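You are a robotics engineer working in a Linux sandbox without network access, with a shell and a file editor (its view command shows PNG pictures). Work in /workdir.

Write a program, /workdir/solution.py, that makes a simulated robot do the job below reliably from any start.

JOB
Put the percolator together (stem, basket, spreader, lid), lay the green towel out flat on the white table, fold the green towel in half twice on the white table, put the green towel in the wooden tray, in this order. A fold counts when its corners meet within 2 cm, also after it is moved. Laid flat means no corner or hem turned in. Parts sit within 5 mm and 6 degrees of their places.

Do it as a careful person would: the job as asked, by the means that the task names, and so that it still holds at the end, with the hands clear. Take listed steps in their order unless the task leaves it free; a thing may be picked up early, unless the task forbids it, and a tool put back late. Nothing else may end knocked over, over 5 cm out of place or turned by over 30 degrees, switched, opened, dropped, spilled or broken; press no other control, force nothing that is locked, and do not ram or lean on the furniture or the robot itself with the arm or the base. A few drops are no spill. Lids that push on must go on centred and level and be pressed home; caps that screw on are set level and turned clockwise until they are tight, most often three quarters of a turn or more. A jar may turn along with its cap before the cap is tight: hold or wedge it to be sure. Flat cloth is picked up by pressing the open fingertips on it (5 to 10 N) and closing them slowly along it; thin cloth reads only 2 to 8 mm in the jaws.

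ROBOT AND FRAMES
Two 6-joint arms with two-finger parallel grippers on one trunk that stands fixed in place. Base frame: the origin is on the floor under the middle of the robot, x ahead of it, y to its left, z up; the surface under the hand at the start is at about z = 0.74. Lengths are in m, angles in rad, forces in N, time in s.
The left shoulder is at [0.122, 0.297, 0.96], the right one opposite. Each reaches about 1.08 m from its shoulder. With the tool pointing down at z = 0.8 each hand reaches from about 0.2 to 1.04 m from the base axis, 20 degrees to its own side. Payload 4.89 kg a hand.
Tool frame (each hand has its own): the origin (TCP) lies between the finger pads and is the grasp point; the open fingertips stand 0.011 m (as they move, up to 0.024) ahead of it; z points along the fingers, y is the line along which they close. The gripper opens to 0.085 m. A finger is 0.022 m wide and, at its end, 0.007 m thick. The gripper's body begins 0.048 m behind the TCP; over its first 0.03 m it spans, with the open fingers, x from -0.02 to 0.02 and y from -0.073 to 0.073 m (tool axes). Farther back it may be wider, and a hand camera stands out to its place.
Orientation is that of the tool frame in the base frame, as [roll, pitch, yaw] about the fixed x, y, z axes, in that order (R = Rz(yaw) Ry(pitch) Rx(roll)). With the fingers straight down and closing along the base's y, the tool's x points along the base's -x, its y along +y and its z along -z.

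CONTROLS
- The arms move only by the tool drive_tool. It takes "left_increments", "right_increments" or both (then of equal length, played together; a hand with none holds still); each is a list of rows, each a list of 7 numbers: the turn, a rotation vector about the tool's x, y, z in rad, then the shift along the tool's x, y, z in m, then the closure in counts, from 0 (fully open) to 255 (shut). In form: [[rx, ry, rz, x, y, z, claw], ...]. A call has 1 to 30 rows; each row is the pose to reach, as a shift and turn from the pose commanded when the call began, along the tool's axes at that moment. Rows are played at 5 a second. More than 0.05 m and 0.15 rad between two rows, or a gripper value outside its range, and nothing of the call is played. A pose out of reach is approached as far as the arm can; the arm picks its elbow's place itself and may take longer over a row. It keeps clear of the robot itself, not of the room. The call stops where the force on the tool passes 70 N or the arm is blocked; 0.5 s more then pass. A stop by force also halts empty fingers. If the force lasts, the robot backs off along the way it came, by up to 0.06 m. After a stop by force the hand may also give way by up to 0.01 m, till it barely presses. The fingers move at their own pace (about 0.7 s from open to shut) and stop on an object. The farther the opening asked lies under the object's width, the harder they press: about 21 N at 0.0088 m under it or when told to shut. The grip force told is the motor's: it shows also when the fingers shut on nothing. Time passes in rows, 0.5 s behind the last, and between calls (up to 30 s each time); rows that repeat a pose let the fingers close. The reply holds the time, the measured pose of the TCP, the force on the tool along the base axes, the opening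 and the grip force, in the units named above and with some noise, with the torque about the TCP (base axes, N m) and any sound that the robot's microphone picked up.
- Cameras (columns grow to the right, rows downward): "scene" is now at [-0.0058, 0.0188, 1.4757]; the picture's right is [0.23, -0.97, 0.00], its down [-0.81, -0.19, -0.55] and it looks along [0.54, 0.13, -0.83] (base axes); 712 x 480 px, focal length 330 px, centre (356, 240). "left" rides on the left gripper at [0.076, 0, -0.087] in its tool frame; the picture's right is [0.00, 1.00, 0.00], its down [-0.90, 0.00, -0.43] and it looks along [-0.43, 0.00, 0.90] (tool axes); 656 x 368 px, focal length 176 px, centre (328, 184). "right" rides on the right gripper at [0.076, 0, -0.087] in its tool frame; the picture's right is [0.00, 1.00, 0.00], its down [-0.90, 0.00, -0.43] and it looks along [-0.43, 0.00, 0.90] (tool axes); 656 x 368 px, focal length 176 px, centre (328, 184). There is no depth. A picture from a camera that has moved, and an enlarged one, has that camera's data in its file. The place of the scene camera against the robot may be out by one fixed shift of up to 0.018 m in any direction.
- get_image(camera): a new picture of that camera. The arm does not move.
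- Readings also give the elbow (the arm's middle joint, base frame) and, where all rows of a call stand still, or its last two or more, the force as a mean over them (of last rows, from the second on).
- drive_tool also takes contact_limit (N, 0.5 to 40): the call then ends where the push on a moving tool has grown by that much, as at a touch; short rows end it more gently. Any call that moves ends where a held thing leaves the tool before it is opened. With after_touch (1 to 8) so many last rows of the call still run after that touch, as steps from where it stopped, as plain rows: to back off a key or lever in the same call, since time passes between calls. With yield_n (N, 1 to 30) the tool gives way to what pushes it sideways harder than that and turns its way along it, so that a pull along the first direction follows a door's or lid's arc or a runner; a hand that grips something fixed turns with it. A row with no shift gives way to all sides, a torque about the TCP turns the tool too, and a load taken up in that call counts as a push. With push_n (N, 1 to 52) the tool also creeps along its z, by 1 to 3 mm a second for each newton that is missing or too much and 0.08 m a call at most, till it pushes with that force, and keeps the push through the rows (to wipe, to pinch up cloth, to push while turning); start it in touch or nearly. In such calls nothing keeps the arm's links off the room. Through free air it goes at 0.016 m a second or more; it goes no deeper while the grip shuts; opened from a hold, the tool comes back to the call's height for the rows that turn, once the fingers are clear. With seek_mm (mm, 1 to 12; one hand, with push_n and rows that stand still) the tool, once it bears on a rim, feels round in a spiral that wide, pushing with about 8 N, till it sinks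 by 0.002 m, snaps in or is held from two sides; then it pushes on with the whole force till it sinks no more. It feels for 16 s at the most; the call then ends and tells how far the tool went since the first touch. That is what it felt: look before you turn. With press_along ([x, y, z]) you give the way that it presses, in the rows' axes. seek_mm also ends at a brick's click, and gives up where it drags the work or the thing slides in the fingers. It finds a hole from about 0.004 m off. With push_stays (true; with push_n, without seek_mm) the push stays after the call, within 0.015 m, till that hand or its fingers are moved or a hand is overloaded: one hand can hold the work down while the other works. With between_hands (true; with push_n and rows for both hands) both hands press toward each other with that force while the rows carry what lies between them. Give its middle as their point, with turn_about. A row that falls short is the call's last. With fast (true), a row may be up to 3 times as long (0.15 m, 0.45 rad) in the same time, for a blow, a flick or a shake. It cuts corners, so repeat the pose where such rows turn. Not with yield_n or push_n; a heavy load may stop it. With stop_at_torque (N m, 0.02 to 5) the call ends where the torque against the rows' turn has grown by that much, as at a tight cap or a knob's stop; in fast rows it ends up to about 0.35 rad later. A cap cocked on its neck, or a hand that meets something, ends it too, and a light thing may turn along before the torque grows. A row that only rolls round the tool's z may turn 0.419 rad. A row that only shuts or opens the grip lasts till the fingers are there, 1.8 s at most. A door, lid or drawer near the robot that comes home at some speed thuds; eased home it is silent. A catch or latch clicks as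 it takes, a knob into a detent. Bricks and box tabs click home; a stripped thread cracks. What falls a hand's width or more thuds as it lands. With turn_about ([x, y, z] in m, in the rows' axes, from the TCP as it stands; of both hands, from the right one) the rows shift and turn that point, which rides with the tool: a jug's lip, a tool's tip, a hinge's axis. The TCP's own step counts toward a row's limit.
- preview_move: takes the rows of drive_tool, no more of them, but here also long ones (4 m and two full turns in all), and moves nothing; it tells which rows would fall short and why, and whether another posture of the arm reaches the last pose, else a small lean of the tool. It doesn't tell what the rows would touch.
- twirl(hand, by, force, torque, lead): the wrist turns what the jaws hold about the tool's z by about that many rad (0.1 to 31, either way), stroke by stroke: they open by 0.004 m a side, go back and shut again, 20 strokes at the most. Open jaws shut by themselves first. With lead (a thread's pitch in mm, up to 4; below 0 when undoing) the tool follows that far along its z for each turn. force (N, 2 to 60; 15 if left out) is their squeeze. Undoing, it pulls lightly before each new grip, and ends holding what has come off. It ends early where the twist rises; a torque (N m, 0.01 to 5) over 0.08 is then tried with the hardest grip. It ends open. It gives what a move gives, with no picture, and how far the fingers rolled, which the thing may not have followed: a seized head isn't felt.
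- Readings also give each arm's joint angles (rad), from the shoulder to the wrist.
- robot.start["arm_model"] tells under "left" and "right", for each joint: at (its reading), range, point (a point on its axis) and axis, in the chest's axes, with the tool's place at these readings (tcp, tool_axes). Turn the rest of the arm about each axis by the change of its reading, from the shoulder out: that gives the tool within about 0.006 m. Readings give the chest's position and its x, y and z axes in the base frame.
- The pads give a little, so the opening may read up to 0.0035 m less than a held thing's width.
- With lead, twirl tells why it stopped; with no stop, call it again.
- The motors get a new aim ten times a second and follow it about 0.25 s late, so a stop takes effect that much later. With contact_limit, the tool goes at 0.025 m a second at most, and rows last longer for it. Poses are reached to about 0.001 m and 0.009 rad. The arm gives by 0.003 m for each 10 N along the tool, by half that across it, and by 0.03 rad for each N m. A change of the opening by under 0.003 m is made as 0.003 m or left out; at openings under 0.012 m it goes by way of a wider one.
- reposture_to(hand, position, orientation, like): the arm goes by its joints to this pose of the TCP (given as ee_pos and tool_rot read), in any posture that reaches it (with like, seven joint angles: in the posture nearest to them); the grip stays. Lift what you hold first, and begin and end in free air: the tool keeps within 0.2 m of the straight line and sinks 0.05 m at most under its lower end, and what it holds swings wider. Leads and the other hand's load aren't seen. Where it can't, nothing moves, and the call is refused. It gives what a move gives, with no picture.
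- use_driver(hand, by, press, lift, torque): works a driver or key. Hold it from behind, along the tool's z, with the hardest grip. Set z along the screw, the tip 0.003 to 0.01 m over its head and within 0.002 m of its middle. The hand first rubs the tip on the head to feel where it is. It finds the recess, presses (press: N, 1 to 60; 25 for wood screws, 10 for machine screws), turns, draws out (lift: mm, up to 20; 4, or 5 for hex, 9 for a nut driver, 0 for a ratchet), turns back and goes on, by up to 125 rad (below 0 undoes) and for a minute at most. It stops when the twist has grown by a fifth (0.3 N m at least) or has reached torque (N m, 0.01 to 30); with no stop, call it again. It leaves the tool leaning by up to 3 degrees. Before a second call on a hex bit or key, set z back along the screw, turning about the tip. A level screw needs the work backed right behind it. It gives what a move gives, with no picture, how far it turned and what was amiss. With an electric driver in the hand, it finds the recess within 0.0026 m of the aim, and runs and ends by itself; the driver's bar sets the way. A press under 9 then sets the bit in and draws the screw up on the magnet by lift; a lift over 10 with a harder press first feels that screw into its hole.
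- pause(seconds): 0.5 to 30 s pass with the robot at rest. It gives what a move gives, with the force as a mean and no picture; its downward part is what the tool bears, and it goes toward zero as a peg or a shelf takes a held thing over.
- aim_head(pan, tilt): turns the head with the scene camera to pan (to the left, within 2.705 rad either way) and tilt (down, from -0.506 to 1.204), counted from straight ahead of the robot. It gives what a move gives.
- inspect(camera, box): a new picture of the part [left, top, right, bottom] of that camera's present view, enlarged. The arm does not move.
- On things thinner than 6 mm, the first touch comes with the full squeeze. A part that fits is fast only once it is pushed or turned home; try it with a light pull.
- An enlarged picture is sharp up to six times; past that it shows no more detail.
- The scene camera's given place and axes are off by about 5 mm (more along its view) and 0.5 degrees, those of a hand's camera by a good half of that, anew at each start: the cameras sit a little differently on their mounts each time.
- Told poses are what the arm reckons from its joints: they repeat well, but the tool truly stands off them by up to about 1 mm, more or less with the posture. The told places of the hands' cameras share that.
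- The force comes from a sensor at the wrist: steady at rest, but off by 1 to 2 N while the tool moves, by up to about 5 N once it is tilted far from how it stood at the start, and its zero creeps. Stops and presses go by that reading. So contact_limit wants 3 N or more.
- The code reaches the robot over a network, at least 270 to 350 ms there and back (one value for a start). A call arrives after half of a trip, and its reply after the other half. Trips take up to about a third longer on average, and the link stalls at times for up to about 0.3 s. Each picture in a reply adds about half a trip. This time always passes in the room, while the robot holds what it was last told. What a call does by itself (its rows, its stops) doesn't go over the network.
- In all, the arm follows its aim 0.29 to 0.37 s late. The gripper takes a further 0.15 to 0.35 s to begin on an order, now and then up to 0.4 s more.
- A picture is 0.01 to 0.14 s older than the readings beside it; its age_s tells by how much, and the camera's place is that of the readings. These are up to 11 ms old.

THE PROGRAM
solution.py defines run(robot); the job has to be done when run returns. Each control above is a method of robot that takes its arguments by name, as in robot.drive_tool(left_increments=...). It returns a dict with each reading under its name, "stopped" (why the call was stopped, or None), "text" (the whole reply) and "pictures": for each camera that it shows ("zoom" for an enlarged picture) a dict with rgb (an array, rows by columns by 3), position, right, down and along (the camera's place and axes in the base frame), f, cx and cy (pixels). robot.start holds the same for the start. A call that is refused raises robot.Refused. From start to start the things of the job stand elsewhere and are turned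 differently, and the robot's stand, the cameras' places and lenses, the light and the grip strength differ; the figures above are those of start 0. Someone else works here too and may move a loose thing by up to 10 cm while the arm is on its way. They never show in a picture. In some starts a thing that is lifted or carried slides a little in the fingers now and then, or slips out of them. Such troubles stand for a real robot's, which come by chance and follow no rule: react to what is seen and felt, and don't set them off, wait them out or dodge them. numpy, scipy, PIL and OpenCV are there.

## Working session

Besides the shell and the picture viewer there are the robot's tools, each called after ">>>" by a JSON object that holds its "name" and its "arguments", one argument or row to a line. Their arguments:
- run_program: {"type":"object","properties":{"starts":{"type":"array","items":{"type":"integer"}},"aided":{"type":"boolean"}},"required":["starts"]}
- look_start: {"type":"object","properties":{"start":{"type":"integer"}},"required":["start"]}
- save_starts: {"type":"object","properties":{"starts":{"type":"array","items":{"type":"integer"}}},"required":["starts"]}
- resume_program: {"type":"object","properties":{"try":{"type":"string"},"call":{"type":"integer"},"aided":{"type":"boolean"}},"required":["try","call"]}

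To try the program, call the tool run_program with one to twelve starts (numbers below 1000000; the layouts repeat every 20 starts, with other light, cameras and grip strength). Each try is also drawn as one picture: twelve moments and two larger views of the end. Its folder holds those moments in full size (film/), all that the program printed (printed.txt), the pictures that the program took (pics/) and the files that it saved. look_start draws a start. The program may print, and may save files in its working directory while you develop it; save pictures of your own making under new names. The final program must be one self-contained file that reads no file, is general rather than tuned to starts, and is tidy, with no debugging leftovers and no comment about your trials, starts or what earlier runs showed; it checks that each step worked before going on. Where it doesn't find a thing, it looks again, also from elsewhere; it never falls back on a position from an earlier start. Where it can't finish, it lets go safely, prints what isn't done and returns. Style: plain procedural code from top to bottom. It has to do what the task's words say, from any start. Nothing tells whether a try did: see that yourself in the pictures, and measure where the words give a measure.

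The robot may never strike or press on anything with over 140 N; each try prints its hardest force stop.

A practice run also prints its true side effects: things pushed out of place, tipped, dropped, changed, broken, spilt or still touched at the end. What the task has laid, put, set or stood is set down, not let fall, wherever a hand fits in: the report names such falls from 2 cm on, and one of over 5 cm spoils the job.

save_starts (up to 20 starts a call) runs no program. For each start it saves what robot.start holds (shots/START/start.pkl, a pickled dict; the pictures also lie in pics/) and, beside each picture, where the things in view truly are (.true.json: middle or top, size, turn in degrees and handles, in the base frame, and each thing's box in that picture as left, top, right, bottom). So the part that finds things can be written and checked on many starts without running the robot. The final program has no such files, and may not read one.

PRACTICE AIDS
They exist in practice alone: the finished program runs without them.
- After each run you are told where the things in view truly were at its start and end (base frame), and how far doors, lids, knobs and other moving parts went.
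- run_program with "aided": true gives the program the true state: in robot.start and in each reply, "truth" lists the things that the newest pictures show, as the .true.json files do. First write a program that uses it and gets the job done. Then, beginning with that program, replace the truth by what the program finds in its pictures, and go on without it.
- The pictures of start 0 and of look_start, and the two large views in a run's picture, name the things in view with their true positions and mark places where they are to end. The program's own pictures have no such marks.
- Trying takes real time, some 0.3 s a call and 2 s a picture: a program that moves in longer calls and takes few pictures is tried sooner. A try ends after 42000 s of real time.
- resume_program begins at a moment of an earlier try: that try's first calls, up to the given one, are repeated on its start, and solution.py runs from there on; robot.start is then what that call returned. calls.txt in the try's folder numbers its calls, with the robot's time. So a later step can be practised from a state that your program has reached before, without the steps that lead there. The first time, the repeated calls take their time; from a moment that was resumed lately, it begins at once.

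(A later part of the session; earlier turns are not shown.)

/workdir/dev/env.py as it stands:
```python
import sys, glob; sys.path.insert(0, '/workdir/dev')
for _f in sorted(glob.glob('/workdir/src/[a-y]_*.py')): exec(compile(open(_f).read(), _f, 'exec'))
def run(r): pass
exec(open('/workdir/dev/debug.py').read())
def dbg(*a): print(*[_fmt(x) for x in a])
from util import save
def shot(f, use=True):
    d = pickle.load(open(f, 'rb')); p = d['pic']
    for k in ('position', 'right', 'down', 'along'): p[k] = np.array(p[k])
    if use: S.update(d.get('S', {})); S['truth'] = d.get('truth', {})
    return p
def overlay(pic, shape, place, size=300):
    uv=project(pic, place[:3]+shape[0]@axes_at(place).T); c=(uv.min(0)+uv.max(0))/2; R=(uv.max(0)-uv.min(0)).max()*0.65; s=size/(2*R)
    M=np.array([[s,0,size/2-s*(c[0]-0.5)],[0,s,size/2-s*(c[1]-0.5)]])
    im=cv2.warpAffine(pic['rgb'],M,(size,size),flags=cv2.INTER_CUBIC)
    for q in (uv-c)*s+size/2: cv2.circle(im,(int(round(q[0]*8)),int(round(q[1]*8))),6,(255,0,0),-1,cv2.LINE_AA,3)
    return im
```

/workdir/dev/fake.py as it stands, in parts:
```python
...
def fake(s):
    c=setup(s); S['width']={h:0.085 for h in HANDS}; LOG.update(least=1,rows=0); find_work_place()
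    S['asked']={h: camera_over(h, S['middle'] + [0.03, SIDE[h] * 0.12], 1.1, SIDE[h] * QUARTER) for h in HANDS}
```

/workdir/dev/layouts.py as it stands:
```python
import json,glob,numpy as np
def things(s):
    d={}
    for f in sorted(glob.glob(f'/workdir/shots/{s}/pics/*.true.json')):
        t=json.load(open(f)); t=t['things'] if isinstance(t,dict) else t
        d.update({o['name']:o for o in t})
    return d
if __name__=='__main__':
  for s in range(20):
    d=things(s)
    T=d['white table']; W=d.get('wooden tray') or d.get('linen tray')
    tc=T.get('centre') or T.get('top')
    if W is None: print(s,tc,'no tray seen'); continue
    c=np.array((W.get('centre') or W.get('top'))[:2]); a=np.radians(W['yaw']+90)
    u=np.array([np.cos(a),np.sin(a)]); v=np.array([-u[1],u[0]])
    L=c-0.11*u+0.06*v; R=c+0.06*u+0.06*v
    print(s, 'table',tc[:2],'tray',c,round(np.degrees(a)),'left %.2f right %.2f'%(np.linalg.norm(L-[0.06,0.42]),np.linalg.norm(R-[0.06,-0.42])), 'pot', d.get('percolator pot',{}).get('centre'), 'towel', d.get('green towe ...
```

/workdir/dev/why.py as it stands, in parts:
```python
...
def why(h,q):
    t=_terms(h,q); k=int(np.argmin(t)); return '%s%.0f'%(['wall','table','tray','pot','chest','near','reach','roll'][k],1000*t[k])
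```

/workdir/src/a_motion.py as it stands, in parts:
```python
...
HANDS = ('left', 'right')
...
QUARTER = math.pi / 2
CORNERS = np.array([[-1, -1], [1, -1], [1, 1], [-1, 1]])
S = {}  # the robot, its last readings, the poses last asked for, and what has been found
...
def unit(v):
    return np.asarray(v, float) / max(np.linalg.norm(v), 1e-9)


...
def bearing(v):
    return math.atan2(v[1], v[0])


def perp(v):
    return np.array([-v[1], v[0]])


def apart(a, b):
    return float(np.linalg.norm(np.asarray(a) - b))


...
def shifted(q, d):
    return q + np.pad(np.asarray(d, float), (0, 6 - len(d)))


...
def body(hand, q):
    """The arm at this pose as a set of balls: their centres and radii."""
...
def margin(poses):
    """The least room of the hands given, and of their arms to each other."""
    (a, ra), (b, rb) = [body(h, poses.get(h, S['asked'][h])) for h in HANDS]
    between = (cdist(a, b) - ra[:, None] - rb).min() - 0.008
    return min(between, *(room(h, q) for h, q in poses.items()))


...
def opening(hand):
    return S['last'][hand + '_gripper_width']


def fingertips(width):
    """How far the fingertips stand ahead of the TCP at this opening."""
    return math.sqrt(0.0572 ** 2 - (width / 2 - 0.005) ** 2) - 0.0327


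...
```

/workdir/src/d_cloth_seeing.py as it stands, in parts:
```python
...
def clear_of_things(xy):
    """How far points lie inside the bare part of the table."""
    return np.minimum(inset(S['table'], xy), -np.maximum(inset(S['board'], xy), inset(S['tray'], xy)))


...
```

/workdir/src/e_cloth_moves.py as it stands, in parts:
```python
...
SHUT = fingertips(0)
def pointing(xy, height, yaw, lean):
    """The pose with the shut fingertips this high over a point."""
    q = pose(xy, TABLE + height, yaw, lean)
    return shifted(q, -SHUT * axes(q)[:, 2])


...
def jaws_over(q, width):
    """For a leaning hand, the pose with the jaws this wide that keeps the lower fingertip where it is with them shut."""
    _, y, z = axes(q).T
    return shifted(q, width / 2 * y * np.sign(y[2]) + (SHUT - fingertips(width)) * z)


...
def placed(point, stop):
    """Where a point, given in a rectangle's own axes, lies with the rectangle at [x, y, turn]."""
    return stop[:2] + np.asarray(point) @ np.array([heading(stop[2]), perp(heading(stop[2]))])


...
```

```bash
cd /workdir && cat dev/debug.py dev/build.py dev/r5.py dev/n_edge.py dev/test_fold.py dev/why.py dev/fake.py dev/l.sh dev/looks.sh dev/flog.sh dev/sub.py
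```

```text
import pickle, time, traceback
np.set_printoptions(precision=4, suppress=True, linewidth=200, legacy='1.25')
_T0 = time.time()
NAMES = {'pot': 'percolator pot', 'stem': 'pump stem', 'basket': 'coffee basket', 'spreader': 'spreader disc', 'lid': 'percolator lid'}
def _fmt(a):
    if isinstance(a, (float, np.floating)): return '%.3f' % a
    if isinstance(a, (tuple, list)): return '(' + ' '.join(_fmt(x) for x in a) + ')'
    return str(a)
def dbg(*a):
    with open('log.txt', 'a') as f:
        f.write('%3d %4.0f ' % (S.get('calls', 0), S['last'].get('clock', 0)) + ' '.join(_fmt(x) for x in a) + '\n')
def truth():
    return S.get('truth', {})
def dbg_picture(pic):
    S['n'] = S.get('n', 0) + 1
    pickle.dump({'pic': pic, 'truth': truth(), 'asked': dict(S['asked']), 'call': S.get('calls', 0), 'S': {k: S[k] for k in ('table', 'board', 'tray', 'mount', 'pot') if k in S}}, open('shot%03d.pkl' % S['n'], 'wb'))
def dbg_part(tag, name, place, share):
    t = truth().get(NAMES[name])
    e = ''
    if t:
        e = 'err %s tilt %.1f/%d' % (np.round(1000 * (point_on(place, PARTS[name]['top'] / 2) - t['centre'] + ([0.0105, 0, 0] if name == 'pot' else 0)), 1), math.degrees(math.atan(np.hypot(*place[3:5]))), t['tilt'])
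    dbg(tag, name, '#%d' % S['n'], place[:5], share, e)
def dbg_furniture():
    S.setdefault('furn', {}).update({k: v for k, v in truth().items() if k in FURN.values()})
    dbg('furniture', *[(k, S[k]['score'], S[k]['at'], S[k]['turn'], 'err', np.round(1000 * (S[k]['at'] - S['furn'][n].get('top', S['furn'][n].get('centre'))[:2])) if n in S['furn'] else '?') for k, n in FURN.items()])
def dbg_scene(tag):
    if not S.get('peek', True): return
    r = S['robot'].inspect(camera='scene', box=[200, 40, 620, 323])
    S['k'] = S.get('k', 0) + 1
    cv2.imwrite('peek%02d_%s.png' % (S['k'], tag), r['pictures']['zoom']['rgb'][..., ::-1])
    dbg_towel('    peek%02d %s' % (S['k'], tag))
def dbg_towel(tag):
    t = truth().get('green towel')
    if t:
        C = np.array(t['own_corners'])
        dbg(tag, str(np.round(C * 1000).astype(int).tolist()).replace(' ', ''), 'open', t['lies_open'], 'top', t['top_z'], 'd01,02,03,12,13,23', [int(1000 * apart(C[i], C[j])) for i in range(4) for j in range(i + 1, 4)])
def dbg_corners(cloth, corners):
    t = truth().get('green towel')
    C = np.array(t['own_corners'])[:, :2] if t else np.zeros((1, 2))
    dbg('  corners #%d' % S['n'], *['%.2f k%d c%d:%d' % (c['score'], c.get('kind', 9), np.linalg.norm(C - c['at'], axis=1).argmin(), 1000 * np.linalg.norm(C - c['at'], axis=1).min()) for c in corners[:6]])
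    dbg_towel('    truth')
def dbg_sheet(rim, tips, hems, short):
    t = truth().get('green towel')
    C = np.array(t['own_corners']) if t else np.zeros((4, 3))
    d = np.linalg.norm(rim[:, :1] - C[None, :, :2], axis=2)
    dbg('  sheet', ' '.join('c%d:%2d z%2d b%.2f h%.2f s%2d |' % (d[i].argmin(), 1000 * d[i].min(), 1000 * C[d[i].argmin(), 2] - 740, tips[i, 0], hems[i].max(), 1000 * short[i]) for i in range(4)), t and t['lies_open'], t and t['top_z'])
def dbg_pack(corners, lengths, spread):
    dbg('  pack #%d' % S['n'], np.round(lengths.T.ravel() * 1000), 'fill', spread * LONG * SHORT / np.prod(lengths.mean(0)))
    dbg_towel('    truth')
def dbg_snap(hand, tag):
    snap(hand, tip(hand), 0.09, tag)
def dbg_pinched(hands):
    dbg('  pinched', *[(h, here(h)[:4], '%.4f' % opening(h), '%.0f' % S['last'][h + '_grip_force']) for h in hands])
    if S.get('more'):
        picture('left', tip('left'), 0.05); dbg_towel('   ')
FURN = {'table': 'white table', 'board': 'draining board', 'tray': 'linen tray'}
class _Spy:
    def __init__(self, robot):
        self._r = robot; self.start = robot.start; self.Refused = robot.Refused
    def __getattr__(self, k):
        f = getattr(self._r, k)
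        def g(**kw):
            r = f(**kw)
            S['calls'] = S.get('calls', 0) + 1
            t = r.get('truth')
            if t and r.get('pictures'):
                S['truth'] = {o['name']: o for o in (t['things'] if isinstance(t, dict) else t)}
            return r
        return g
def _safe(f):
    def g(*a, **k):
        try: return f(*a, **k)
        except Exception: dbg('DBG FAILED', traceback.format_exc()[-200:])
    return g
for _k in [k for k in globals() if k.startswith('dbg_')]: globals()[_k] = _safe(globals()[_k])
_run = run
def run(robot):
    try:
        _run(_Spy(robot))
    except Exception:
        dbg(" | ".join(traceback.format_exc().strip().split("\n")[-4:]))
        print(traceback.format_exc()[-150:])
    dbg('real time %.0f' % (time.time() - _T0))
def restore(robot):
    S.update(robot=robot, lens={}, mount={h: np.zeros(6) for h in HANDS})
    S['last'] = robot.pause(seconds=0.5)
    S['asked'] = {h: measured(h) for h in HANDS}
    S['width'] = {h: opening(h) if opening(h) > 0.012 else 0.0 for h in HANDS}
    for h in HANDS:
        pic, q = robot.get_image(camera=h)['pictures'][h], measured(h)
        R = axes(q)
        S['lens'][h] = dict(pic, position=R.T @ (pic['position'] - q[:3]), **{k: R.T @ pic[k] for k in ('right', 'down', 'along')})
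    S.update(S0); S['assembled'] = True
    find_work_place()
def true_corners():
    return np.array(truth()['green towel']['own_corners'])
def snap(hand, at, radius, tag):
    p = picture(hand, np.asarray(at, float), radius)
    S['k'] = S.get('k', 0) + 1
    cv2.imwrite('peek%02d_%s.png' % (S['k'], tag), p['rgb'][..., ::-1])
    dbg_towel('    peek%02d %s' % (S['k'], tag))
"""build.py dev|final [run file] [shot file for S0]"""
import sys, glob, re, pickle
import numpy as np
files = sorted(glob.glob('/workdir/src/[a-y]_*.py')) + [sys.argv[2] if len(sys.argv) > 2 else '/workdir/src/z_run.py']
s = ''.join(open(f).read() for f in files)
if sys.argv[1] == 'dev':
    s += open('/workdir/dev/debug.py').read()
    if len(sys.argv) > 3:
        np.set_printoptions(legacy='1.25')
        s += '\nfrom numpy import array\nS0 = ' + repr(pickle.load(open(sys.argv[3], 'rb'))['S']) + '\n'
else:
    s = ''.join(l for l in s.splitlines(True) if not re.match(r'\s*dbg(_\w+)?\(', l))
compile(s, 'solution.py', 'exec')
open('/workdir/solution.py', 'w').write(s)
print(len(s.splitlines()), 'lines')


def take_edges(grips, lean=0.75, deep=0.024, run=0.07):
    """grips: for each hand the point on the edge, the way inward, and the way along the edge toward that point."""
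    def ridge(h, w):
        at, inward, along = grips[h]
        yaws = wrap(bearing(along) + QUARTER * np.array([-1, 1]))
        return max((pose(at + 0.016 * inward - (run + 0.0225 - w / 2) * along, TABLE + fingertips(0.085) + 0.005, yaw) for yaw in yaws), key=lambda q: -abs(q[3] + SIDE[h] * QUARTER))

    def under(h, s, d, w):
        at, inward, along = grips[h]
        return jaws_over(pointing(at + d * inward - s * along, 0.0075, YAW[h](bearing(inward)), lean * inward), w)
    bring({h: at_height(ridge(h, 0.085), TABLE + 0.09) for h in grips})
    move({h: ridge(h, 0.085) for h in grips}, step=0.03)
    move({h: here(h) for h in grips}, hold=4, push_n=6)
    play({h: [(at_height(ridge(h, w), here(h)[2]), w) for w in (*np.linspace(0.085, 0.045, 8), 0.045, 0.045)] for h in grips}, push_n=6)
    dbg('ridged', [(opening(h), here(h)[2]) for h in grips])
    for h in grips:
        snap(h, tip(h), 0.09, 'ridge')
    move({h: shifted(here(h), 0.06 * UP) for h in grips}, step=0.015)
    dbg('room', margin({h: under(h, run, -0.02, 0.06) for h in grips}))
    move({h: [shifted(under(h, run, -0.03, 0.06), 0.05 * UP), under(h, run, -0.02, 0.06)] for h in grips}, width=0.06, step=0.02)
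    for h in grips:
        snap(h, tip(h), 0.09, 'before')
    steps = [(run, -0.02, 0.06), (run, deep, 0.06), (run / 2, deep, 0.05), (0, deep, 0.03)]
    for a, b in zip(steps, steps[1:]):
        play({h: [(under(h, *k), k[2]) for k in np.linspace(a, b, 6)] for h in grips})
        if b != steps[2]:
            for h in grips:
                snap(h, tip(h), 0.09, 'in')
    play({h: [(under(h, 0, deep, w), w) for w in (0.022, 0.015, 0, 0)] for h in grips})
    for h in grips:
        snap(h, tip(h), 0.09, 'shut')
    dbg('held', [(opening(h), tip(h)) for h in grips])


YAW = {'left': lambda b: b + QUARTER - np.pi * (b + QUARTER > 0.3), 'right': lambda b: b - QUARTER + np.pi * (b - QUARTER < 0.3)}


def run(robot):
    restore(robot)
    cloth = look_at_towel()
    sheet = fit_sheet(cloth)
    dbg_towel('flat')
    C = sheet['rim'][:, 0]
    C = np.roll(C, -np.argmin(C.sum(1)), 0)
    nr, fr, fl, nl = C
    ur, ul = unit(fr - nr), unit(fl - nl)
    dbg(C.ravel(), S['pot'], S['tray']['at'])
    take_edges({'left': (nl + 0.018 * ul, -perp(ul), -ul), 'right': (nr + 0.018 * ur, perp(ur), -ur)})


def under(xy, height, inward, yaw, width=0.0):
    """The pose that has the lower fingertip at a point under an edge. The wider the jaws, the flatter the hand can lie."""
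    return jaws_over(pointing(xy, height, yaw, (0.72 + 2.7 * width) * inward), width)


ARC = ((1, 0.0, 0), (0.8, 0.24, 0.2), (0.57, 0.45, 0.42), (0.44, 0.49, 0.55), (0.24, 0.32, 0.75), (0.08, 0.14, 0.86), (0, 0.02, 0.88))


def fold_keys(corners, run):
    keys = {}
    for hand, (start, end) in (('right', corners[[0, 1]]), ('left', corners[[3, 2]])):
        u, far = unit(end - start), apart(end, start) - 0.036
        inward = -SIDE[hand] * perp(u)
        goal = end - 0.018 * u + 0.022 * inward
        paths = [[under(start + (0.018 + run) * u - 0.015 * inward, 0.0075, inward, yaw, 0.085), under(goal - far * u, 0.0075, inward, yaw, 0.085)] +
                 [under(goal - s * far * u, 0.0075 + h * far, inward, yaw + SIDE[hand] * np.pi * t) for s, h, t in ARC[1:]] + [under(goal - 0.04 * inward, 0.02, inward, yaw + SIDE[hand] * 0.88 * np.pi)]
                 for yaw in bearing(u) - SIDE[hand] * np.pi * np.arange(2)]
        keys[hand] = max(((min(room(hand, q) for q in p), p) for p in paths), key=lambda t: t[0])
    return keys
exec(open('/workdir/dev/fake.py').read()); exec(open('/workdir/dev/n_edge.py').read()); exec(open('/workdir/dev/why.py').read())
def worth(size,spot,back):
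    C=placed(CORNERS*size/2,spot); c=clear_of_things(np.linspace(C,np.roll(C,1,0),8)).min()
    if c<0.015: return -1,''
    k=fold_keys(C,0.05); u=heading(spot[2]); v=perp(u); yaw=spot[2]-QUARTER
    P=[under(C[0]+0.07*v-0.015*u,0.03,u,yaw+0.9,0.04),under(C[3]-0.022*v+0.023*u,0.0075,u,yaw,0.03),pointing(C[2]-0.022*v-0.024*u,0.015,yaw,-back*u),pointing(C[2]-0.022*v+0.012*u,0.027,yaw,-back*u)]
    k['left']=(min(room('left',q) for q in P),P)
    h=min(k,key=lambda h:k[h][0]); i=int(np.argmin([room(h,q) for q in k[h][1]]))
    return min(k['left'][0],k['right'][0]),h[0]+str(i)+why(h,k[h][1][i])
for s in range(20):
    fake(s); out=[s,S['table']['at']]
    for t,back in ((0,0.38),(0,0.2),(0.25,0.3)):
            b=max(((*worth(np.array([.452,.294]),np.array([x,S['middle'][1]+y,t]),back),x,y) for x in np.arange(.54,.76,.02) for y in np.arange(-.09,.1,.03)))
            out.append('| %.3f %s %.2f %.2f'%b)
    print(*out)
import inspect as _i,re as _re
_src=open('/workdir/src/a_motion.py').read(); _src=_src[_src.index('def room('):_src.index('def off_pot')]
exec(_src.replace('def room','def _terms').replace('return min(','return ('))
def why(h,q):
    t=_terms(h,q); k=int(np.argmin(t)); return '%s%.0f'%(['wall','table','tray','pot','chest','near','reach','roll'][k],1000*t[k])
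"""a robot that just goes where it is told, for planning tests"""
exec(open('/workdir/dev/test_plan.py').read().split("if __name__")[0])
LOG={'least':1,'rows':0}
def play(paths, **o):
    n=max(len(p) for p in paths.values()); LOG['rows']+=n
    for i in range(n):
        for h,p in paths.items(): S['asked'][h]=p[min(i,len(p)-1)][0].copy(); S['width'][h]=p[min(i,len(p)-1)][1]
        m=margin(dict(S['asked']))
        if m<LOG['least']: LOG['least']=m; LOG['at']=({h:S['asked'][h].round(2) for h in HANDS},[f.name for f in traceback.extract_stack()[-5:-2]])
    return True
def dbg_scene(t): pass
def fake(s):
    c=setup(s); S['width']={h:0.085 for h in HANDS}; LOG.update(least=1,rows=0); find_work_place()
    S['asked']={h: camera_over(h, S['middle'] + [0.03, SIDE[h] * 0.12], 1.1, SIDE[h] * QUARTER) for h in HANDS}
#!/bin/bash
# l.sh [cols scale]: log and peeks of the newest run
d=$(ls -d /workdir/runs/* | tail -1); echo $d
sed 's/ d01,02,03,12,13,23//; s/^ *//; s/  */ /g' $d/log.txt | grep -v "${DROP:-still there}" | cut -c1-170
ls $d/peek* >/dev/null 2>&1 && python3 /workdir/dev/mont.py /workdir/tmp/a.png ${1:-3} ${2:-0.55} $d/peek*
#!/bin/bash
# looks.sh size px run_start:n,n,n ...
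size=$1; px=$2; shift; shift; args=""
for a in "$@"; do r=${a%%:*}; for n in $(echo ${a##*:} | tr , ' '); do args="$args $r:$((n-1))+$n"; done; done
PX=$px python3 /workdir/dev/zoom.py /workdir/tmp/a.png $size $args
#!/bin/bash
# flog.sh NNN 'starts' from-pattern [drop]
for s in $2; do echo "== $s"; sed -n "/$3/,\$p" /workdir/runs/$1_start$s/log.txt | grep -v "still there 0.9\|slack\|peek.. taut\|force on the tool changed\|^  File\|^    [~_a-z]\|${4:-XXXX}" | sed 's/ d01,02,03,12,13,23//; s/^ *//; s/  */ /g; s/; the commanded.*//; s/\(left\|right\) \[[^]]*\]/\1/g' | cut -c1-${W:-150}; done
def sub(f,*pairs):
    s=open(f).read()
    for a,b in zip(pairs[::2],pairs[1::2]):
        assert a in s,(f,a)
        s=s.replace(a,b)
    open(f,'w').write(s)
def redef(f,name,text):
    import re
    s=open(f).read(); a=s.index('def %s('%name); m=re.search(r'\n\n\n',s[a:]); b=a+m.end() if m else len(s)
    open(f,'w').write(s[:a]+((text.strip('\n')+('\n\n\n' if m else '\n')) if text else '')+s[b:])
```

```bash
cd /workdir && cat src/b_seeing.py && cat dev/test_plan.py dev/zoom.py && ls runs | tail -12
```

```text
# ---------------------------------------------------------------- pictures

def project(pic, points):
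    d = np.asarray(points, float) - pic['position']
    depth = np.maximum(d @ pic['along'], 0.01)
    return np.stack([pic['cx'] + pic['f'] * (d @ pic['right']) / depth, pic['cy'] + pic['f'] * (d @ pic['down']) / depth], -1)


def remounted(pic, mount):
    """The picture with its camera shifted and turned by a correction given in the camera's own axes."""
    A = np.array([pic['right'], pic['down'], pic['along']]).T
    right, down, along = (A @ Rot.from_rotvec(mount[3:]).as_matrix()).T
    return dict(pic, position=pic['position'] + A @ mount[:3], right=right, down=down, along=along)


def picture(hand, centre=None, radius=0.0):
    """A picture from a hand's camera: whole, or enlarged to what lies within radius of a point."""
    if centre is None:
        pic = S['robot'].get_image(camera=hand)['pictures'][hand]
    else:
        q, lens = measured(hand), S['lens'][hand]
        R, size = axes(q), np.array(lens['rgb'].shape[1::-1], float)
        camera = dict(lens, position=q[:3] + R @ lens['position'], **{k: R @ lens[k] for k in ('right', 'down', 'along')})
        uv = project(camera, [centre + radius * np.append(heading(a), 0) for a in np.arange(12) * np.pi / 6])
        low, high = np.clip([uv.min(0), uv.max(0)], 0, size)
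        half = size / 2 * np.clip(((high - low) / size).max(), 1 / 5, 0.99)
        middle = np.clip((low + high) / 2, half, size - half)
        pic = S['robot'].inspect(camera=hand, box=[int(v) for v in (*(middle - half), *(middle + half))])['pictures']['zoom']
    pic = remounted(dict(pic, position=np.asarray(pic['position'])), S['mount'][hand])
    dbg_picture(pic)
    return pic


def camera_over(hand, xy, z, yaw, free=room):
    """The pose that puts the hand's camera over a point, or as near to that as the arm has room for."""
    return within_reach(hand, pose(np.asarray(xy) + 0.076 * heading(yaw), z, yaw), free)


def sample(image, uv):
    uv = np.asarray(uv - 0.5, np.float32)
    return cv2.remap(image, uv[..., 0], uv[..., 1], cv2.INTER_LINEAR)


def open_view(pic, uv):
    """Which of these points lie in the picture and clear of the hand's own open fingers."""
    h, w = pic['rgb'].shape[:2]
    side, down = np.abs(uv[..., 0] - pic['cx']) / pic['f'], (uv[..., 1] - pic['cy']) / pic['f']
    hand = (down > 0.1) & (side < 0.55 + 1.25 * (down - 0.1)) & ((side > 0.27) | (down > 0.53))
    return (uv[..., 0] > 1) & (uv[..., 0] < w - 1) & (uv[..., 1] > 1) & (uv[..., 1] < h - 1) & ~hand


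def plan_view(pic, middle, size, cell, z, turn=0.0):
    """A picture laid onto a level plane, rows along heading(turn): its colours, what of it is seen, and each cell's place."""
    a, b = [(np.arange(n) - (n - 1) / 2) * cell for n in np.round(np.array(size) / cell).astype(int)]
    xy = middle + a[:, None, None] * heading(turn) + b[None, :, None] * perp(heading(turn))
    uv = np.clip(project(pic, np.dstack([xy, np.full(xy.shape[:2], z)])), -9, 9999)
    blur = max(0.4, 0.4 * pic['f'] * cell / (pic['position'][2] - z))
    return sample(cv2.GaussianBlur(pic['rgb'].astype(np.float32), (0, 0), blur), uv), open_view(pic, uv), xy


def mosaic(pics, middle, size, cell, z):
    """Maps of a level plane, mostly from the camera that looks most straight down: 'edges' (complex numbers that
    turn twice as fast as the edge does), 'tint' (greener than red, beside the table) and 'holes' (dark spots)."""
    maps, total = {'edges': 0, 'tint': 0, 'holes': 0}, 0.02
    for pic in pics:
        rgb, seen, xy = plan_view(pic, middle, size, cell, z)
        if not seen.any():
            continue
        tone = np.log(rgb + 40)
        slope = (cv2.Sobel(tone, cv2.CV_32F, 0, 1) + 1j * cv2.Sobel(tone, cv2.CV_32F, 1, 0)) / 8
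        slant = np.linalg.norm(xy - pic['position'][:2], axis=2) / (pic['position'][2] - z)
        weight = cv2.erode(seen.astype(np.uint8), np.ones((5, 5))) / (1 + slant ** 2) ** 3
        hue, grey = tone[..., 1] - tone[..., 0], cv2.blur(tone.mean(2), (3, 3))
        maps['edges'] += weight * (slope * slope).sum(2) / ((np.abs(slope) ** 2).sum(2) + 0.02 ** 2)
        maps['tint'] += weight * (hue - np.median(hue[seen]))
        maps['holes'] += weight * (cv2.morphologyEx(grey, cv2.MORPH_CLOSE, np.ones((7, 7))) - grey)
        total += weight
    return {'xy': xy, 'cell': cell, **{k: m / total for k, m in maps.items()}}


# ---------------------------------------------------------------- finding shapes by their edges
# A shape is its edges' points and tangents in its own frame. Its place is
# [x, y, z of its base, slope of its axis toward x, toward y, turn about the axis].

def circles(*rings):
    """The shape made of level circles, each given as (radius, height)."""
    points, tangents = [], []
    for radius, height in rings:
        a = np.linspace(0, 2 * np.pi, int(16 + 1600 * radius), endpoint=False)
        points.append(np.stack([radius * np.cos(a), radius * np.sin(a), height + 0 * a], 1))
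        tangents.append(np.stack([-np.sin(a), np.cos(a), 0 * a], 1))
    return np.concatenate(points), np.concatenate(tangents)


def rectangle(size):
    """The shape made of a level rectangle's sides, without their ends."""
    t, (x, y) = np.linspace(-0.45, 0.45, 60)[:, None], np.eye(3)[:2]
    sides = [(s * a * (a[:2] @ size) / 2 + t * b * (b[:2] @ size), b + 0 * t) for a, b in ((x, y), (y, x)) for s in (1, -1)]
    return tuple(np.concatenate(part) for part in zip(*sides))


def axes_at(place):
    z = unit([place[3], place[4], 1.0])
    x = unit(np.cross([0, 1, 0], z))
    return np.array([x, np.cross(z, x), z]).T @ Rot.from_euler('z', place[5]).as_matrix()


def shape_scores(maps, shape, turn=0.0):
    """For every cell of a mosaic, how well the shape centred there lies on the edges."""
    points, tangents = [(part[:, :2] @ [1, 1j]) * np.exp(1j * turn) for part in shape]
    cells = np.round(np.array([points.real, points.imag]) / maps['cell']).astype(int)
    n = np.abs(cells).max(1) + 3
    kernel = np.zeros(2 * n + 1, complex)
    np.add.at(kernel, tuple(cells + n[:, None]), -tangents.conj() ** 2 / len(points))
    kernel = cv2.GaussianBlur(kernel.real, (0, 0), 0.7) + 1j * cv2.GaussianBlur(kernel.imag, (0, 0), 0.7)
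    return fftconvolve(maps['edges'], kernel[::-1, ::-1], 'same').real


def find_rectangle(maps, size, turns, filled=None):
    """The best place and turn for a rectangle of this size, by its edges and by what fills it."""
    best, xy = {'score': -1.0}, maps['xy']
    for turn in turns:
        score = shape_scores(maps, rectangle(size), turn)
        if filled is not None:
            area = inset({'at': xy.mean((0, 1)), 'turn': turn, 'size': size}, xy) > 0
            score = (score + fftconvolve(filled, area / area.sum(), 'same')) / 2
        if score.max() > best['score']:
            best = {'score': score.max(), 'at': xy.reshape(-1, 2)[score.argmax()], 'turn': turn, 'size': np.array(size)}
    return best


def outline(pic, shape, place):
    """Where a shape's points lie in a picture, and the edges' normals there."""
    uv, ahead = [project(pic, place[:3] + points @ axes_at(place).T) for points in (shape[0], shape[0] + 1e-4 * shape[1])]
    return uv, (ahead - uv)[:, ::-1] * [1, -1] / np.linalg.norm(ahead - uv, axis=1, keepdims=True)


def nearest_edges(slopes, uv, normals, reach):
    """The edge nearest to each point along its normal, and whether there is one within reach pixels."""
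    t = np.arange(-reach - 1, reach + 1.01, 0.5)
    gx, gy = [sample(g, uv[:, None] + t[None, :, None] * normals[:, None]) for g in slopes]
    nx, ny = normals[:, 0, None, None], normals[:, 1, None, None]
    across, along = np.linalg.norm(gx * nx + gy * ny, axis=2), np.linalg.norm(gy * nx - gx * ny, axis=2)
    a, b, c = across[:, :-2], across[:, 1:-1], across[:, 2:]
    peak = (b >= a) & (b > c) & (b > 0.01) & (along[:, 1:-1] < 0.5 * b)
    i, k = np.arange(len(uv)), (peak * np.minimum(b, 0.06) * np.exp(-(t[1:-1] / (reach + 1)) ** 2)).argmax(1)
    a, b, c = a[i, k], b[i, k], c[i, k]
    return uv + (t[k + 1] + 0.25 * (c - a) / np.maximum(2 * b - a - c, 1e-6))[:, None] * normals, peak[i, k]


def fit_shape(shape, pic, slopes, place, slack):
    """Lays a shape onto the edges next to it. slack tells how far each number of its place may be out.
    Gives the place and the share of the shape's points that lie on an edge."""
    spread = np.diag(np.pad(slack, (0, 6 - len(slack))))[np.flatnonzero(slack)]
    change = np.zeros(len(spread))
    for reach in (5, 3, 2, 2):
        uv, normals = outline(pic, shape, place + change @ spread)
        edges, found = nearest_edges(slopes, uv, normals, reach)

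        def misses(x):
            gaps = ((outline(pic, shape, place + x @ spread)[0] - edges) * normals).sum(1)
            return np.concatenate([gaps[found], 0.5 * x])
        best = least_squares(misses, change, loss='cauchy', f_scale=0.3 * reach, max_nfev=12)
        change = best.x
    return place + change @ spread, (np.abs(best.fun[:-len(change)]) < 0.8).sum() / len(uv)


def edges_of(pic):
    """A picture's slopes, and its edges as vectors that turn twice as fast as their normals."""
    tone = np.log(cv2.GaussianBlur(pic['rgb'].astype(np.float32), (0, 0), 0.9) + 40)
    gx, gy = slopes = [cv2.Sobel(tone, cv2.CV_32F, dx, 1 - dx, scale=1 / 8) for dx in (1, 0)]
    strength = (gx * gx + gy * gy).sum(2) + 0.02 ** 2
    return slopes, cv2.GaussianBlur(np.dstack([(gx * gx - gy * gy).sum(2) / strength, 2 * (gx * gy).sum(2) / strength]), (0, 0), 1.2)


def find_shape(shape, pic, guesses, span, slack):
    """Searches a picture for a shape within span (level, upright) of some guesses at its place, and fits it."""
    slopes, field = edges_of(pic)
    step = 3 * apart(pic['position'], guesses[0][:3] + shape[0].mean(0)) / pic['f']
    level, upright = [np.arange(-(s // d), s // d + 1) * d for s, d in zip(span, (step, 2.5 * step))]
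    shifts = np.stack(np.meshgrid(level, level, upright), -1).reshape(-1, 3)
    starts = []
    for guess in guesses:
        nx, ny = outline(pic, shape, guess)[1].T
        points = guess[:3] + shape[0] @ axes_at(guess).T
        scores = np.concatenate([(sample(field, project(pic, points + part[:, None])) * np.stack([nx * nx - ny * ny, 2 * nx * ny], 1)).sum((1, 2))
                                 for part in np.array_split(shifts, len(shifts) // 4000 + 1)])
        starts += [(scores[k], shifted(guess, shifts[k])) for k in np.argsort(scores)[-2:]]
    starts = sorted(starts, key=lambda s: -s[0])[:5]
    return max((fit_shape(shape, pic, slopes, start, slack) for _, start in starts), key=lambda fit: fit[1])


def calibrate(hand, shape, place, radius, views, prepare=dict):
    """Finds how the hand's camera truly sits, from views of a level shape of known height. Gives the shape's place."""
    seen = []
    for offset, z, yaw in views:
        move({hand: camera_over(hand, place[:2] + offset, z, yaw)}, width=0.085)
        pic = prepare(picture(hand, place[:3] + shape[0].mean(0), radius))
        found, share = find_shape(shape, pic, [place], (0.014, 0.015), [0.01, 0.01, 0.01, 0.02, 0.02, 0.03])
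        dbg('  view', found - place, share)
        if share > 0.45:
            seen.append((pic, *outline(pic, shape, found)))
    if len(seen) < len(views) - 1:
        return None
    spread = np.diag([0.01, 0.01, 0, 0, 0, 0.03] + [0.003] * 3 + [0.006] * 3)[[0, 1, *range(5, 12)]]

    def misses(x):
        change = x @ spread
        gaps = [((outline(remounted(pic, change[6:]), shape, place + change[:6])[0] - uv) * normals).sum(1) for pic, uv, normals in seen]
        return np.concatenate([*(g * 2 / math.sqrt(len(g)) for g in gaps), 0.7 * x])
    best = least_squares(misses, np.zeros(len(spread)))
    miss = math.sqrt((best.fun[:-len(spread)] ** 2).sum() / len(seen)) / 2
    dbg('calibrated', hand, best.x @ spread, miss)
    if miss > 2:
        return None
    S['mount'][hand] = S['mount'][hand] + (best.x @ spread)[6:]
    return place + (best.x @ spread)[:6]


# ---------------------------------------------------------------- the table, the draining board and the tray

TABLE_SIZE, BOARD_SIZE, TRAY_SIZE = (0.82, 1.27), (0.35, 0.25), (0.3, 0.225)
BOARD, TRAY_RIM = TABLE + 0.009, TABLE + 0.028
ANY_TURN = np.radians(np.arange(-90, 90, 3))


def wood_only(pic):
    """The picture with wood in one even shade and all else in another."""
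    tone = np.log(cv2.GaussianBlur(pic['rgb'].astype(np.float32), (0, 0), 0.6) + 20)
    hue = tone[..., 0] - tone[..., 1]
    wood = np.clip((hue - np.median(hue[tone[..., 1] > np.percentile(tone[..., 1], 70)])) / 0.16 - 0.15, 0, 1)
    return dict(pic, rgb=np.dstack([120 + 40 * wood] * 3))


def find_furniture():
    """Finds the table, the draining board and the tray in the pictures from high above. True if all are there."""
    pics = [remounted(pic, S['mount'][hand]) for hand, pic in S['survey']]
    maps = mosaic(pics, np.array([0.7, 0.1]), (1.4, 2.0), 0.005, TABLE)
    S['table'] = find_rectangle(maps, TABLE_SIZE, np.radians(np.arange(-8, 8.1)))
    maps = mosaic(pics, S['table']['at'], TABLE_SIZE, 0.004, BOARD)
    S['board'] = find_rectangle(maps, BOARD_SIZE, ANY_TURN, maps['tint'] > 0.04)
    maps = mosaic(pics, S['table']['at'], TABLE_SIZE, 0.004, TRAY_RIM)
    S['tray'] = find_rectangle(maps, TRAY_SIZE, ANY_TURN, maps['tint'] < -0.1)
    dbg_furniture()
    return S['table']['score'] > 0.25 and S['board']['score'] > 0.45 and S['tray']['score'] > 0.6


def survey():
    """Looks over the whole table, and trues the right hand's camera on the tray's rim."""
    S['survey'] = []
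    for x in (0.47, 0.62, 0.36):
        move({h: [at_height(here(h), max(here(h)[2], 1.1)), pose((x, y), 1.2)] for h, y in zip(HANDS, (0.35, -0.2))}, width=0.085)
        S['survey'] += [(h, picture(h)) for h in HANDS]
        if find_furniture():
            break
    else:
        raise Unfinished('the table, the draining board and the tray were not all found')
    views = [((-0.04, 0.0), 1.12, 0), ((0.0, 0.05), 0.98, -QUARTER), ((-0.03, 0.0), 0.98, 0), ((0.0, -0.05), 0.98, QUARTER), ((0.06, 0.0), 1.04, 1.6 * QUARTER)]
    calibrate('right', rectangle(TRAY_SIZE), np.array([*S['tray']['at'], TRAY_RIM, 0, 0, S['tray']['turn']]), 0.2, views, wood_only)
exec(open('/workdir/dev/env.py').read())
from layouts import things
def setup(s):
    T={o['name']:o for o in things(s)} if not isinstance(things(s),dict) else things(s)
    c=np.array(T['white table']['top'][:2]); tr=T['linen tray']
    S.update(table=dict(at=c,turn=0,size=np.array(TABLE_SIZE)), board=dict(at=c+[-0.2,0.4],turn=0,size=np.array(BOARD_SIZE)), tray=dict(at=np.array(tr['top'][:2]),turn=math.radians(tr['yaw']+90),size=np.array(TRAY_SIZE)), pot=np.array([*(c+[-0.14,0.34]),0.749,0,0,0]), assembled=True)
    S['asked']={h:pose((0.35,0.5*SIDE[h]),1.1) for h in HANDS}
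    return c
if __name__=='__main__':
  for s in (8,3,11,1,7,6,0,9):
    c=setup(s); out=[]
    mid=np.array([c[0]-0.15,c[1]+0.02])
    for span,length,width in ((SHORT-0.022,LONG-0.032,SHORT),(LONG-0.022,SHORT-0.032,LONG)):
        for way in (0,np.pi):
            sg=1 if way==0 else -1
            hold={'way':way,'middle':mid,'hands':{'left':(sg*span/2,-QUARTER-way),'right':(-sg*span/2,QUARTER-way)}}
            t0=time.time()
            cost,keys,end,w=plan_lay([hold],length,width,lambda m,w:0.5*np.linalg.norm(m-mid,axis=1))
            out.append('c%.2f way%4d end(%.2f %.2f) m%.3f lean%.1f %.0fs'%(cost,math.degrees(w),*end,min(margin(k) for k in keys),max(np.hypot(*q[4:]) for k in keys for q in k.values()),time.time()-t0))
    print(s,c,' | '.join(out))
"""zoom.py out.png size cx,cy run:shots ..."""
import sys
src=open('/workdir/dev/plan.py').read().split("if __name__")[0].replace("mid=np.array([0.6,S['table']['at'][1]+0.0]) if C is None else (C.min(0)+C.max(0))/2","mid=np.array(t['centre'][:2])")
exec(src)
size=float(sys.argv[2])
ims=[topview(files_of(a),size/int(os.environ.get('PX',520)),(size,size))[0] for a in sys.argv[3:]]
cv2.imwrite(sys.argv[1],grid(ims,min(int(os.environ.get('COLS',3)),len(ims)))[...,::-1])
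077_start40
078_start40
079_start40
080_start60
080_start61
080_start62
080_start63
080_start64
080_start65
080_start66
080_start67
081_start31
```

View /workdir/start0/pics/000_scene.png

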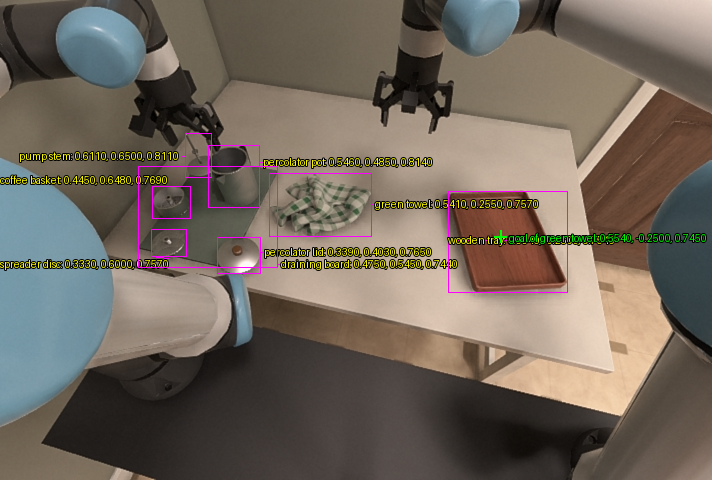

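```bash
cd /workdir && cp src/g_fold.py dev/g_fold_080.py && cp src/f_flatten.py dev/f_flatten_080.py && cat > dev/n_edge.py <<'EOF'


def under(xy, inward, yaw, width=0.0, height=0.0075):
    """The pose of a leaning hand whose lower fingertip reaches in under an edge to this point."""
    return jaws_over(pointing(xy, height, yaw, 0.8 * inward), width)


def edge_steps(ruck, grip, inward, yaw):
    """The steps for taking an edge: the left hand rucks it up at one point, and the right one gets its lower finger in there and
    runs along to the point where it grips. A step gives each hand's pose and opening."""
    def left(width):
        return pointing(ruck + 0.055 * inward - (0.085 - width) / 2 * unit(grip - ruck), 0.005 + fingertips(width) - SHUT, bearing(inward) - np.pi, -0.3 * inward), width

    def right(at, deep, width):
        return under(at + deep * inward, inward, yaw, width), width
    return [{'left': left(w), 'right': right(*r)} for w, r in ((0.085, (ruck, -0.025, 0.05)), (0.045, (ruck, -0.025, 0.05)), (0.045, (ruck, 0.022, 0.04)),
                                                               (0.085, (ruck, 0.022, 0.04)), (0.085, (grip, 0.022, 0.025)), (0.085, (grip, 0.022, 0.0)))]


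def hem_steps(right, start, end, inward):
    """The steps by which the right hand raises the start of an edge, and the left one gets under it and runs along to its end."""
    v, size = unit(end - start), apart(end, start)
    return [{'left': (under(start + s * v + deep * inward, inward, bearing(inward) - QUARTER, w), w), 'right': (shifted(right, [*(give * v + ahead * inward), z]), 0.0)}
            for s, deep, w, give, ahead, z in ((0.095, -0.012, 0.05, 0, 0, 0.002), (0.095, -0.012, 0.05, 0.033, 0.015, 0.079), (0.095, 0.025, 0.05, 0.031, 0.015, 0.079),
                                               (0.125, 0.023, 0.04, 0.004, 0.006, 0.054), (0.165, 0.023, 0.03, -0.003, 0.001, 0.024),
                                               (size - 0.02, 0.023, 0.025, -0.003, 0.0, 0.012), (size - 0.02, 0.023, 0.0, -0.003, 0.0, 0.012))]


def fold_arc(corners, yaw, drag):
    """The poses that draw the towel back by its near corners, and turn these over onto the far ones."""
    near_right, far_right, far_left, near_left = corners
    u, v = unit(far_left + far_right - near_left - near_right), unit(far_left - far_right)
    starts = {'left': near_left + (0.023 - drag) * u - 0.02 * v, 'right': near_right + (0.016 - drag) * u + 0.019 * v}
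    ends = {'left': far_left - (0.024 + drag) * u - 0.02 * v, 'right': far_right - (0.016 + drag) * u + 0.019 * v}
    return [{h: pointing(starts[h] + s * (ends[h] - starts[h]), 0.014 + height * apart(ends[h], starts[h]), *turn)
             for h, turn in (('left', (bearing(u) - QUARTER, lean * u)), ('right', (yaw - np.pi * t, 0.8 * perp(u))))}
            for s, height, t, lean in ((0, 0.02, 0, 0.8 - 4 * drag), (0.19, 0.21, 0.2, 0.55 - 2 * drag), (0.425, 0.43, 0.42, 0.3), (0.555, 0.465, 0.55, 0.14), (0.76, 0.31, 0.75, -0.1), (0.92, 0.12, 0.86, -0.25), (1, 0, 0.88, -0.3))]


def poses_of(step):
    return {h: q for h, (q, _) in step.items()}


def plan_fold(corners):
    """The way of folding the near half over that leaves the arms most room: that room, and the steps and poses of its three parts."""
    near_right, far_right, _, near_left = corners
    u, v, plans = unit(far_right - near_right), unit(near_left - near_right), []
    for yaw in bearing(u) + np.array([0, np.pi]):
        edge = edge_steps(near_right + 0.075 * u, near_right + 0.016 * u, perp(u), yaw)
        hem = hem_steps(edge[-1]['right'][0], near_right, near_left, -perp(v))
        taking = min(margin(poses_of(step)) for step in (edge[0], hem[0], hem[-1]))
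        for drag in (0, 0.05, 0.1, 0.15):
            arc = fold_arc(corners, yaw, drag)
            off = {h: shifted(q, [*(-0.04 * unit(q[4:])), 0.015]) for h, q in arc[-1].items()}
            plans.append((min(0.02, taking, *(margin(key) for key in (arc[0], arc[3], off))), edge, hem, arc, drag))
    return max(plans, key=lambda plan: plan[0])
EOF
cat > dev/test_fold.py <<'EOF'
exec(open('/workdir/dev/fake.py').read()); exec(open('/workdir/dev/n_edge.py').read().replace('min(0.02, taking','min(0.05, taking')); exec(open('/workdir/dev/why.py').read())
def btw(k):
    (a, ra), (b, rb) = [body(h, k[h]) for h in HANDS]
    return (cdist(a, b) - ra[:, None] - rb).min()
def worth(size,spot):
    C=placed(CORNERS*size/2,spot); c=clear_of_things(np.linspace(C,np.roll(C,1,0),8)).min()
    if c<0.015: return (-1,)
    return plan_fold(C)
for s in range(0,20):
    fake(s); out=[s,S['table']['at']]
    for size in ((.452,.294),(.294,.224)):
        R=[(worth(np.array(size),np.array([x,S['middle'][1]+y,t])),x,y,t) for x in np.arange(.54,.84,.04) for y in np.arange(-.06,.07,.03) for t in (0,0.25)]
        p,x,y,t=max(R,key=lambda r:r[0][0])
        out.append('| %.3f %.2f %.2f %.2f drag %.2f n%d btw %s'%(p[0],x,y,t,p[4],sum(r[0][0]>0.012 for r in R),np.round([1000*btw(poses_of(k)) for k in (p[1][0],p[1][2],p[2][0],p[2][2])])))
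    print(*out)
EOF
time python3 dev/test_fold.py
```

```text
0 [0.675 0.145] | 0.023 0.74 0.06 0.25 drag 0.15 n3 btw [48.  8. 54. 13.] | 0.040 0.66 0.00 0.00 drag 0.00 n29 btw [48.  8. 54. 13.]
1 [ 0.675 -0.005] | 0.034 0.74 0.06 0.25 drag 0.15 n10 btw [48.  8. 54. 13.] | 0.040 0.66 0.03 0.00 drag 0.05 n37 btw [48.  8. 54. 13.]
2 [0.675 0.095] | 0.038 0.74 0.03 0.00 drag 0.15 n9 btw [48.  8. 54. 13.] | 0.040 0.66 0.03 0.25 drag 0.00 n40 btw [48.  8. 54. 13.]
3 [0.775 0.195] | 0.029 0.78 0.06 0.00 drag 0.15 n4 btw [48.  8. 54. 13.] | 0.040 0.70 0.00 0.00 drag 0.05 n38 btw [48.  8. 54. 13.]
4 [0.775 0.045] | 0.040 0.74 0.03 0.00 drag 0.15 n11 btw [48.  8. 54. 13.] | 0.040 0.66 0.00 0.00 drag 0.15 n45 btw [48.  8. 54. 13.]
5 [0.725 0.095] | 0.040 0.74 0.03 0.00 drag 0.15 n11 btw [48.  8. 54. 13.] | 0.040 0.66 0.00 0.25 drag 0.00 n48 btw [48.  8. 54. 13.]
6 [0.725 0.145] | 0.027 0.74 0.00 0.00 drag 0.15 n5 btw [48.  8. 54. 13.] | 0.040 0.66 -0.03 0.00 drag 0.00 n53 btw [48.  8. 54. 13.]
7 [0.675 0.145] | 0.040 0.74 0.06 0.25 drag 0.15 n11 btw [48.  8. 54. 13.] | 0.040 0.66 0.03 0.00 drag 0.00 n45 btw [48.  8. 54. 13.]
8 [0.825 0.195] | 0.029 0.78 0.06 0.00 drag 0.15 n3 btw [48.  8. 54. 13.] | 0.040 0.70 0.00 0.00 drag 0.05 n34 btw [48.  8. 54. 13.]
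9 [0.775 0.045] | 0.040 0.74 0.06 0.00 drag 0.15 n9 btw [48.  8. 54. 13.] | 0.040 0.66 0.00 0.00 drag 0.05 n45 btw [48.  8. 54. 13.]
10 [0.775 0.095] | 0.024 0.70 0.06 0.25 drag 0.10 n8 btw [48.  8. 54. 13.] | 0.040 0.66 0.03 0.00 drag 0.00 n40 btw [48.  8. 54. 13.]
11 [0.625 0.045] | 0.033 0.74 0.00 0.00 drag 0.15 n6 btw [48.  8. 54. 13.] | 0.040 0.66 -0.03 0.00 drag 0.05 n42 btw [48.  8. 54. 13.]
12 [0.675 0.045] | 0.037 0.70 0.03 0.00 drag 0.15 n8 btw [48.  8. 54. 13.] | 0.040 0.66 0.00 0.00 drag 0.05 n41 btw [48.  8. 54. 13.]
13 [0.725 0.145] | 0.040 0.74 0.06 0.25 drag 0.15 n14 btw [48.  8. 54. 13.] | 0.040 0.66 0.03 0.00 drag 0.00 n50 btw [48.  8. 54. 13.]
14 [ 0.725 -0.005] | 0.039 0.74 0.06 0.25 drag 0.15 n10 btw [48.  8. 54. 13.] | 0.040 0.62 -0.03 0.00 drag 0.00 n39 btw [48.  8. 54. 13.]
15 [0.725 0.045] | 0.040 0.74 0.03 0.00 drag 0.15 n9 btw [48.  8. 54. 13.] | 0.038 0.66 0.00 0.00 drag 0.05 n35 btw [48.  8. 54. 13.]
16 [0.725 0.095] | 0.039 0.74 0.03 0.00 drag 0.15 n11 btw [48.  8. 54. 13.] | 0.040 0.70 -0.03 0.00 drag 0.05 n50 btw [48.  8. 54. 13.]
17 [0.725 0.095] | 0.040 0.74 0.00 0.00 drag 0.15 n15 btw [48.  8. 54. 13.] | 0.040 0.70 -0.03 0.00 drag 0.05 n52 btw [48.  8. 54. 13.]
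18 [ 0.725 -0.005] | 0.038 0.74 0.06 0.25 drag 0.15 n9 btw [48.  8. 54. 13.] | 0.039 0.66 0.00 0.25 drag 0.00 n36 btw [48.  8. 54. 13.]
19 [ 0.725 -0.005] | 0.032 0.74 0.03 0.00 drag 0.15 n7 btw [48.  8. 54. 13.] | 0.040 0.74 0.00 0.00 drag 0.15 n40 btw [48.  8. 54. 13.]
real	1m54.212s
user	1m45.205s
sys	0m0.303s
```

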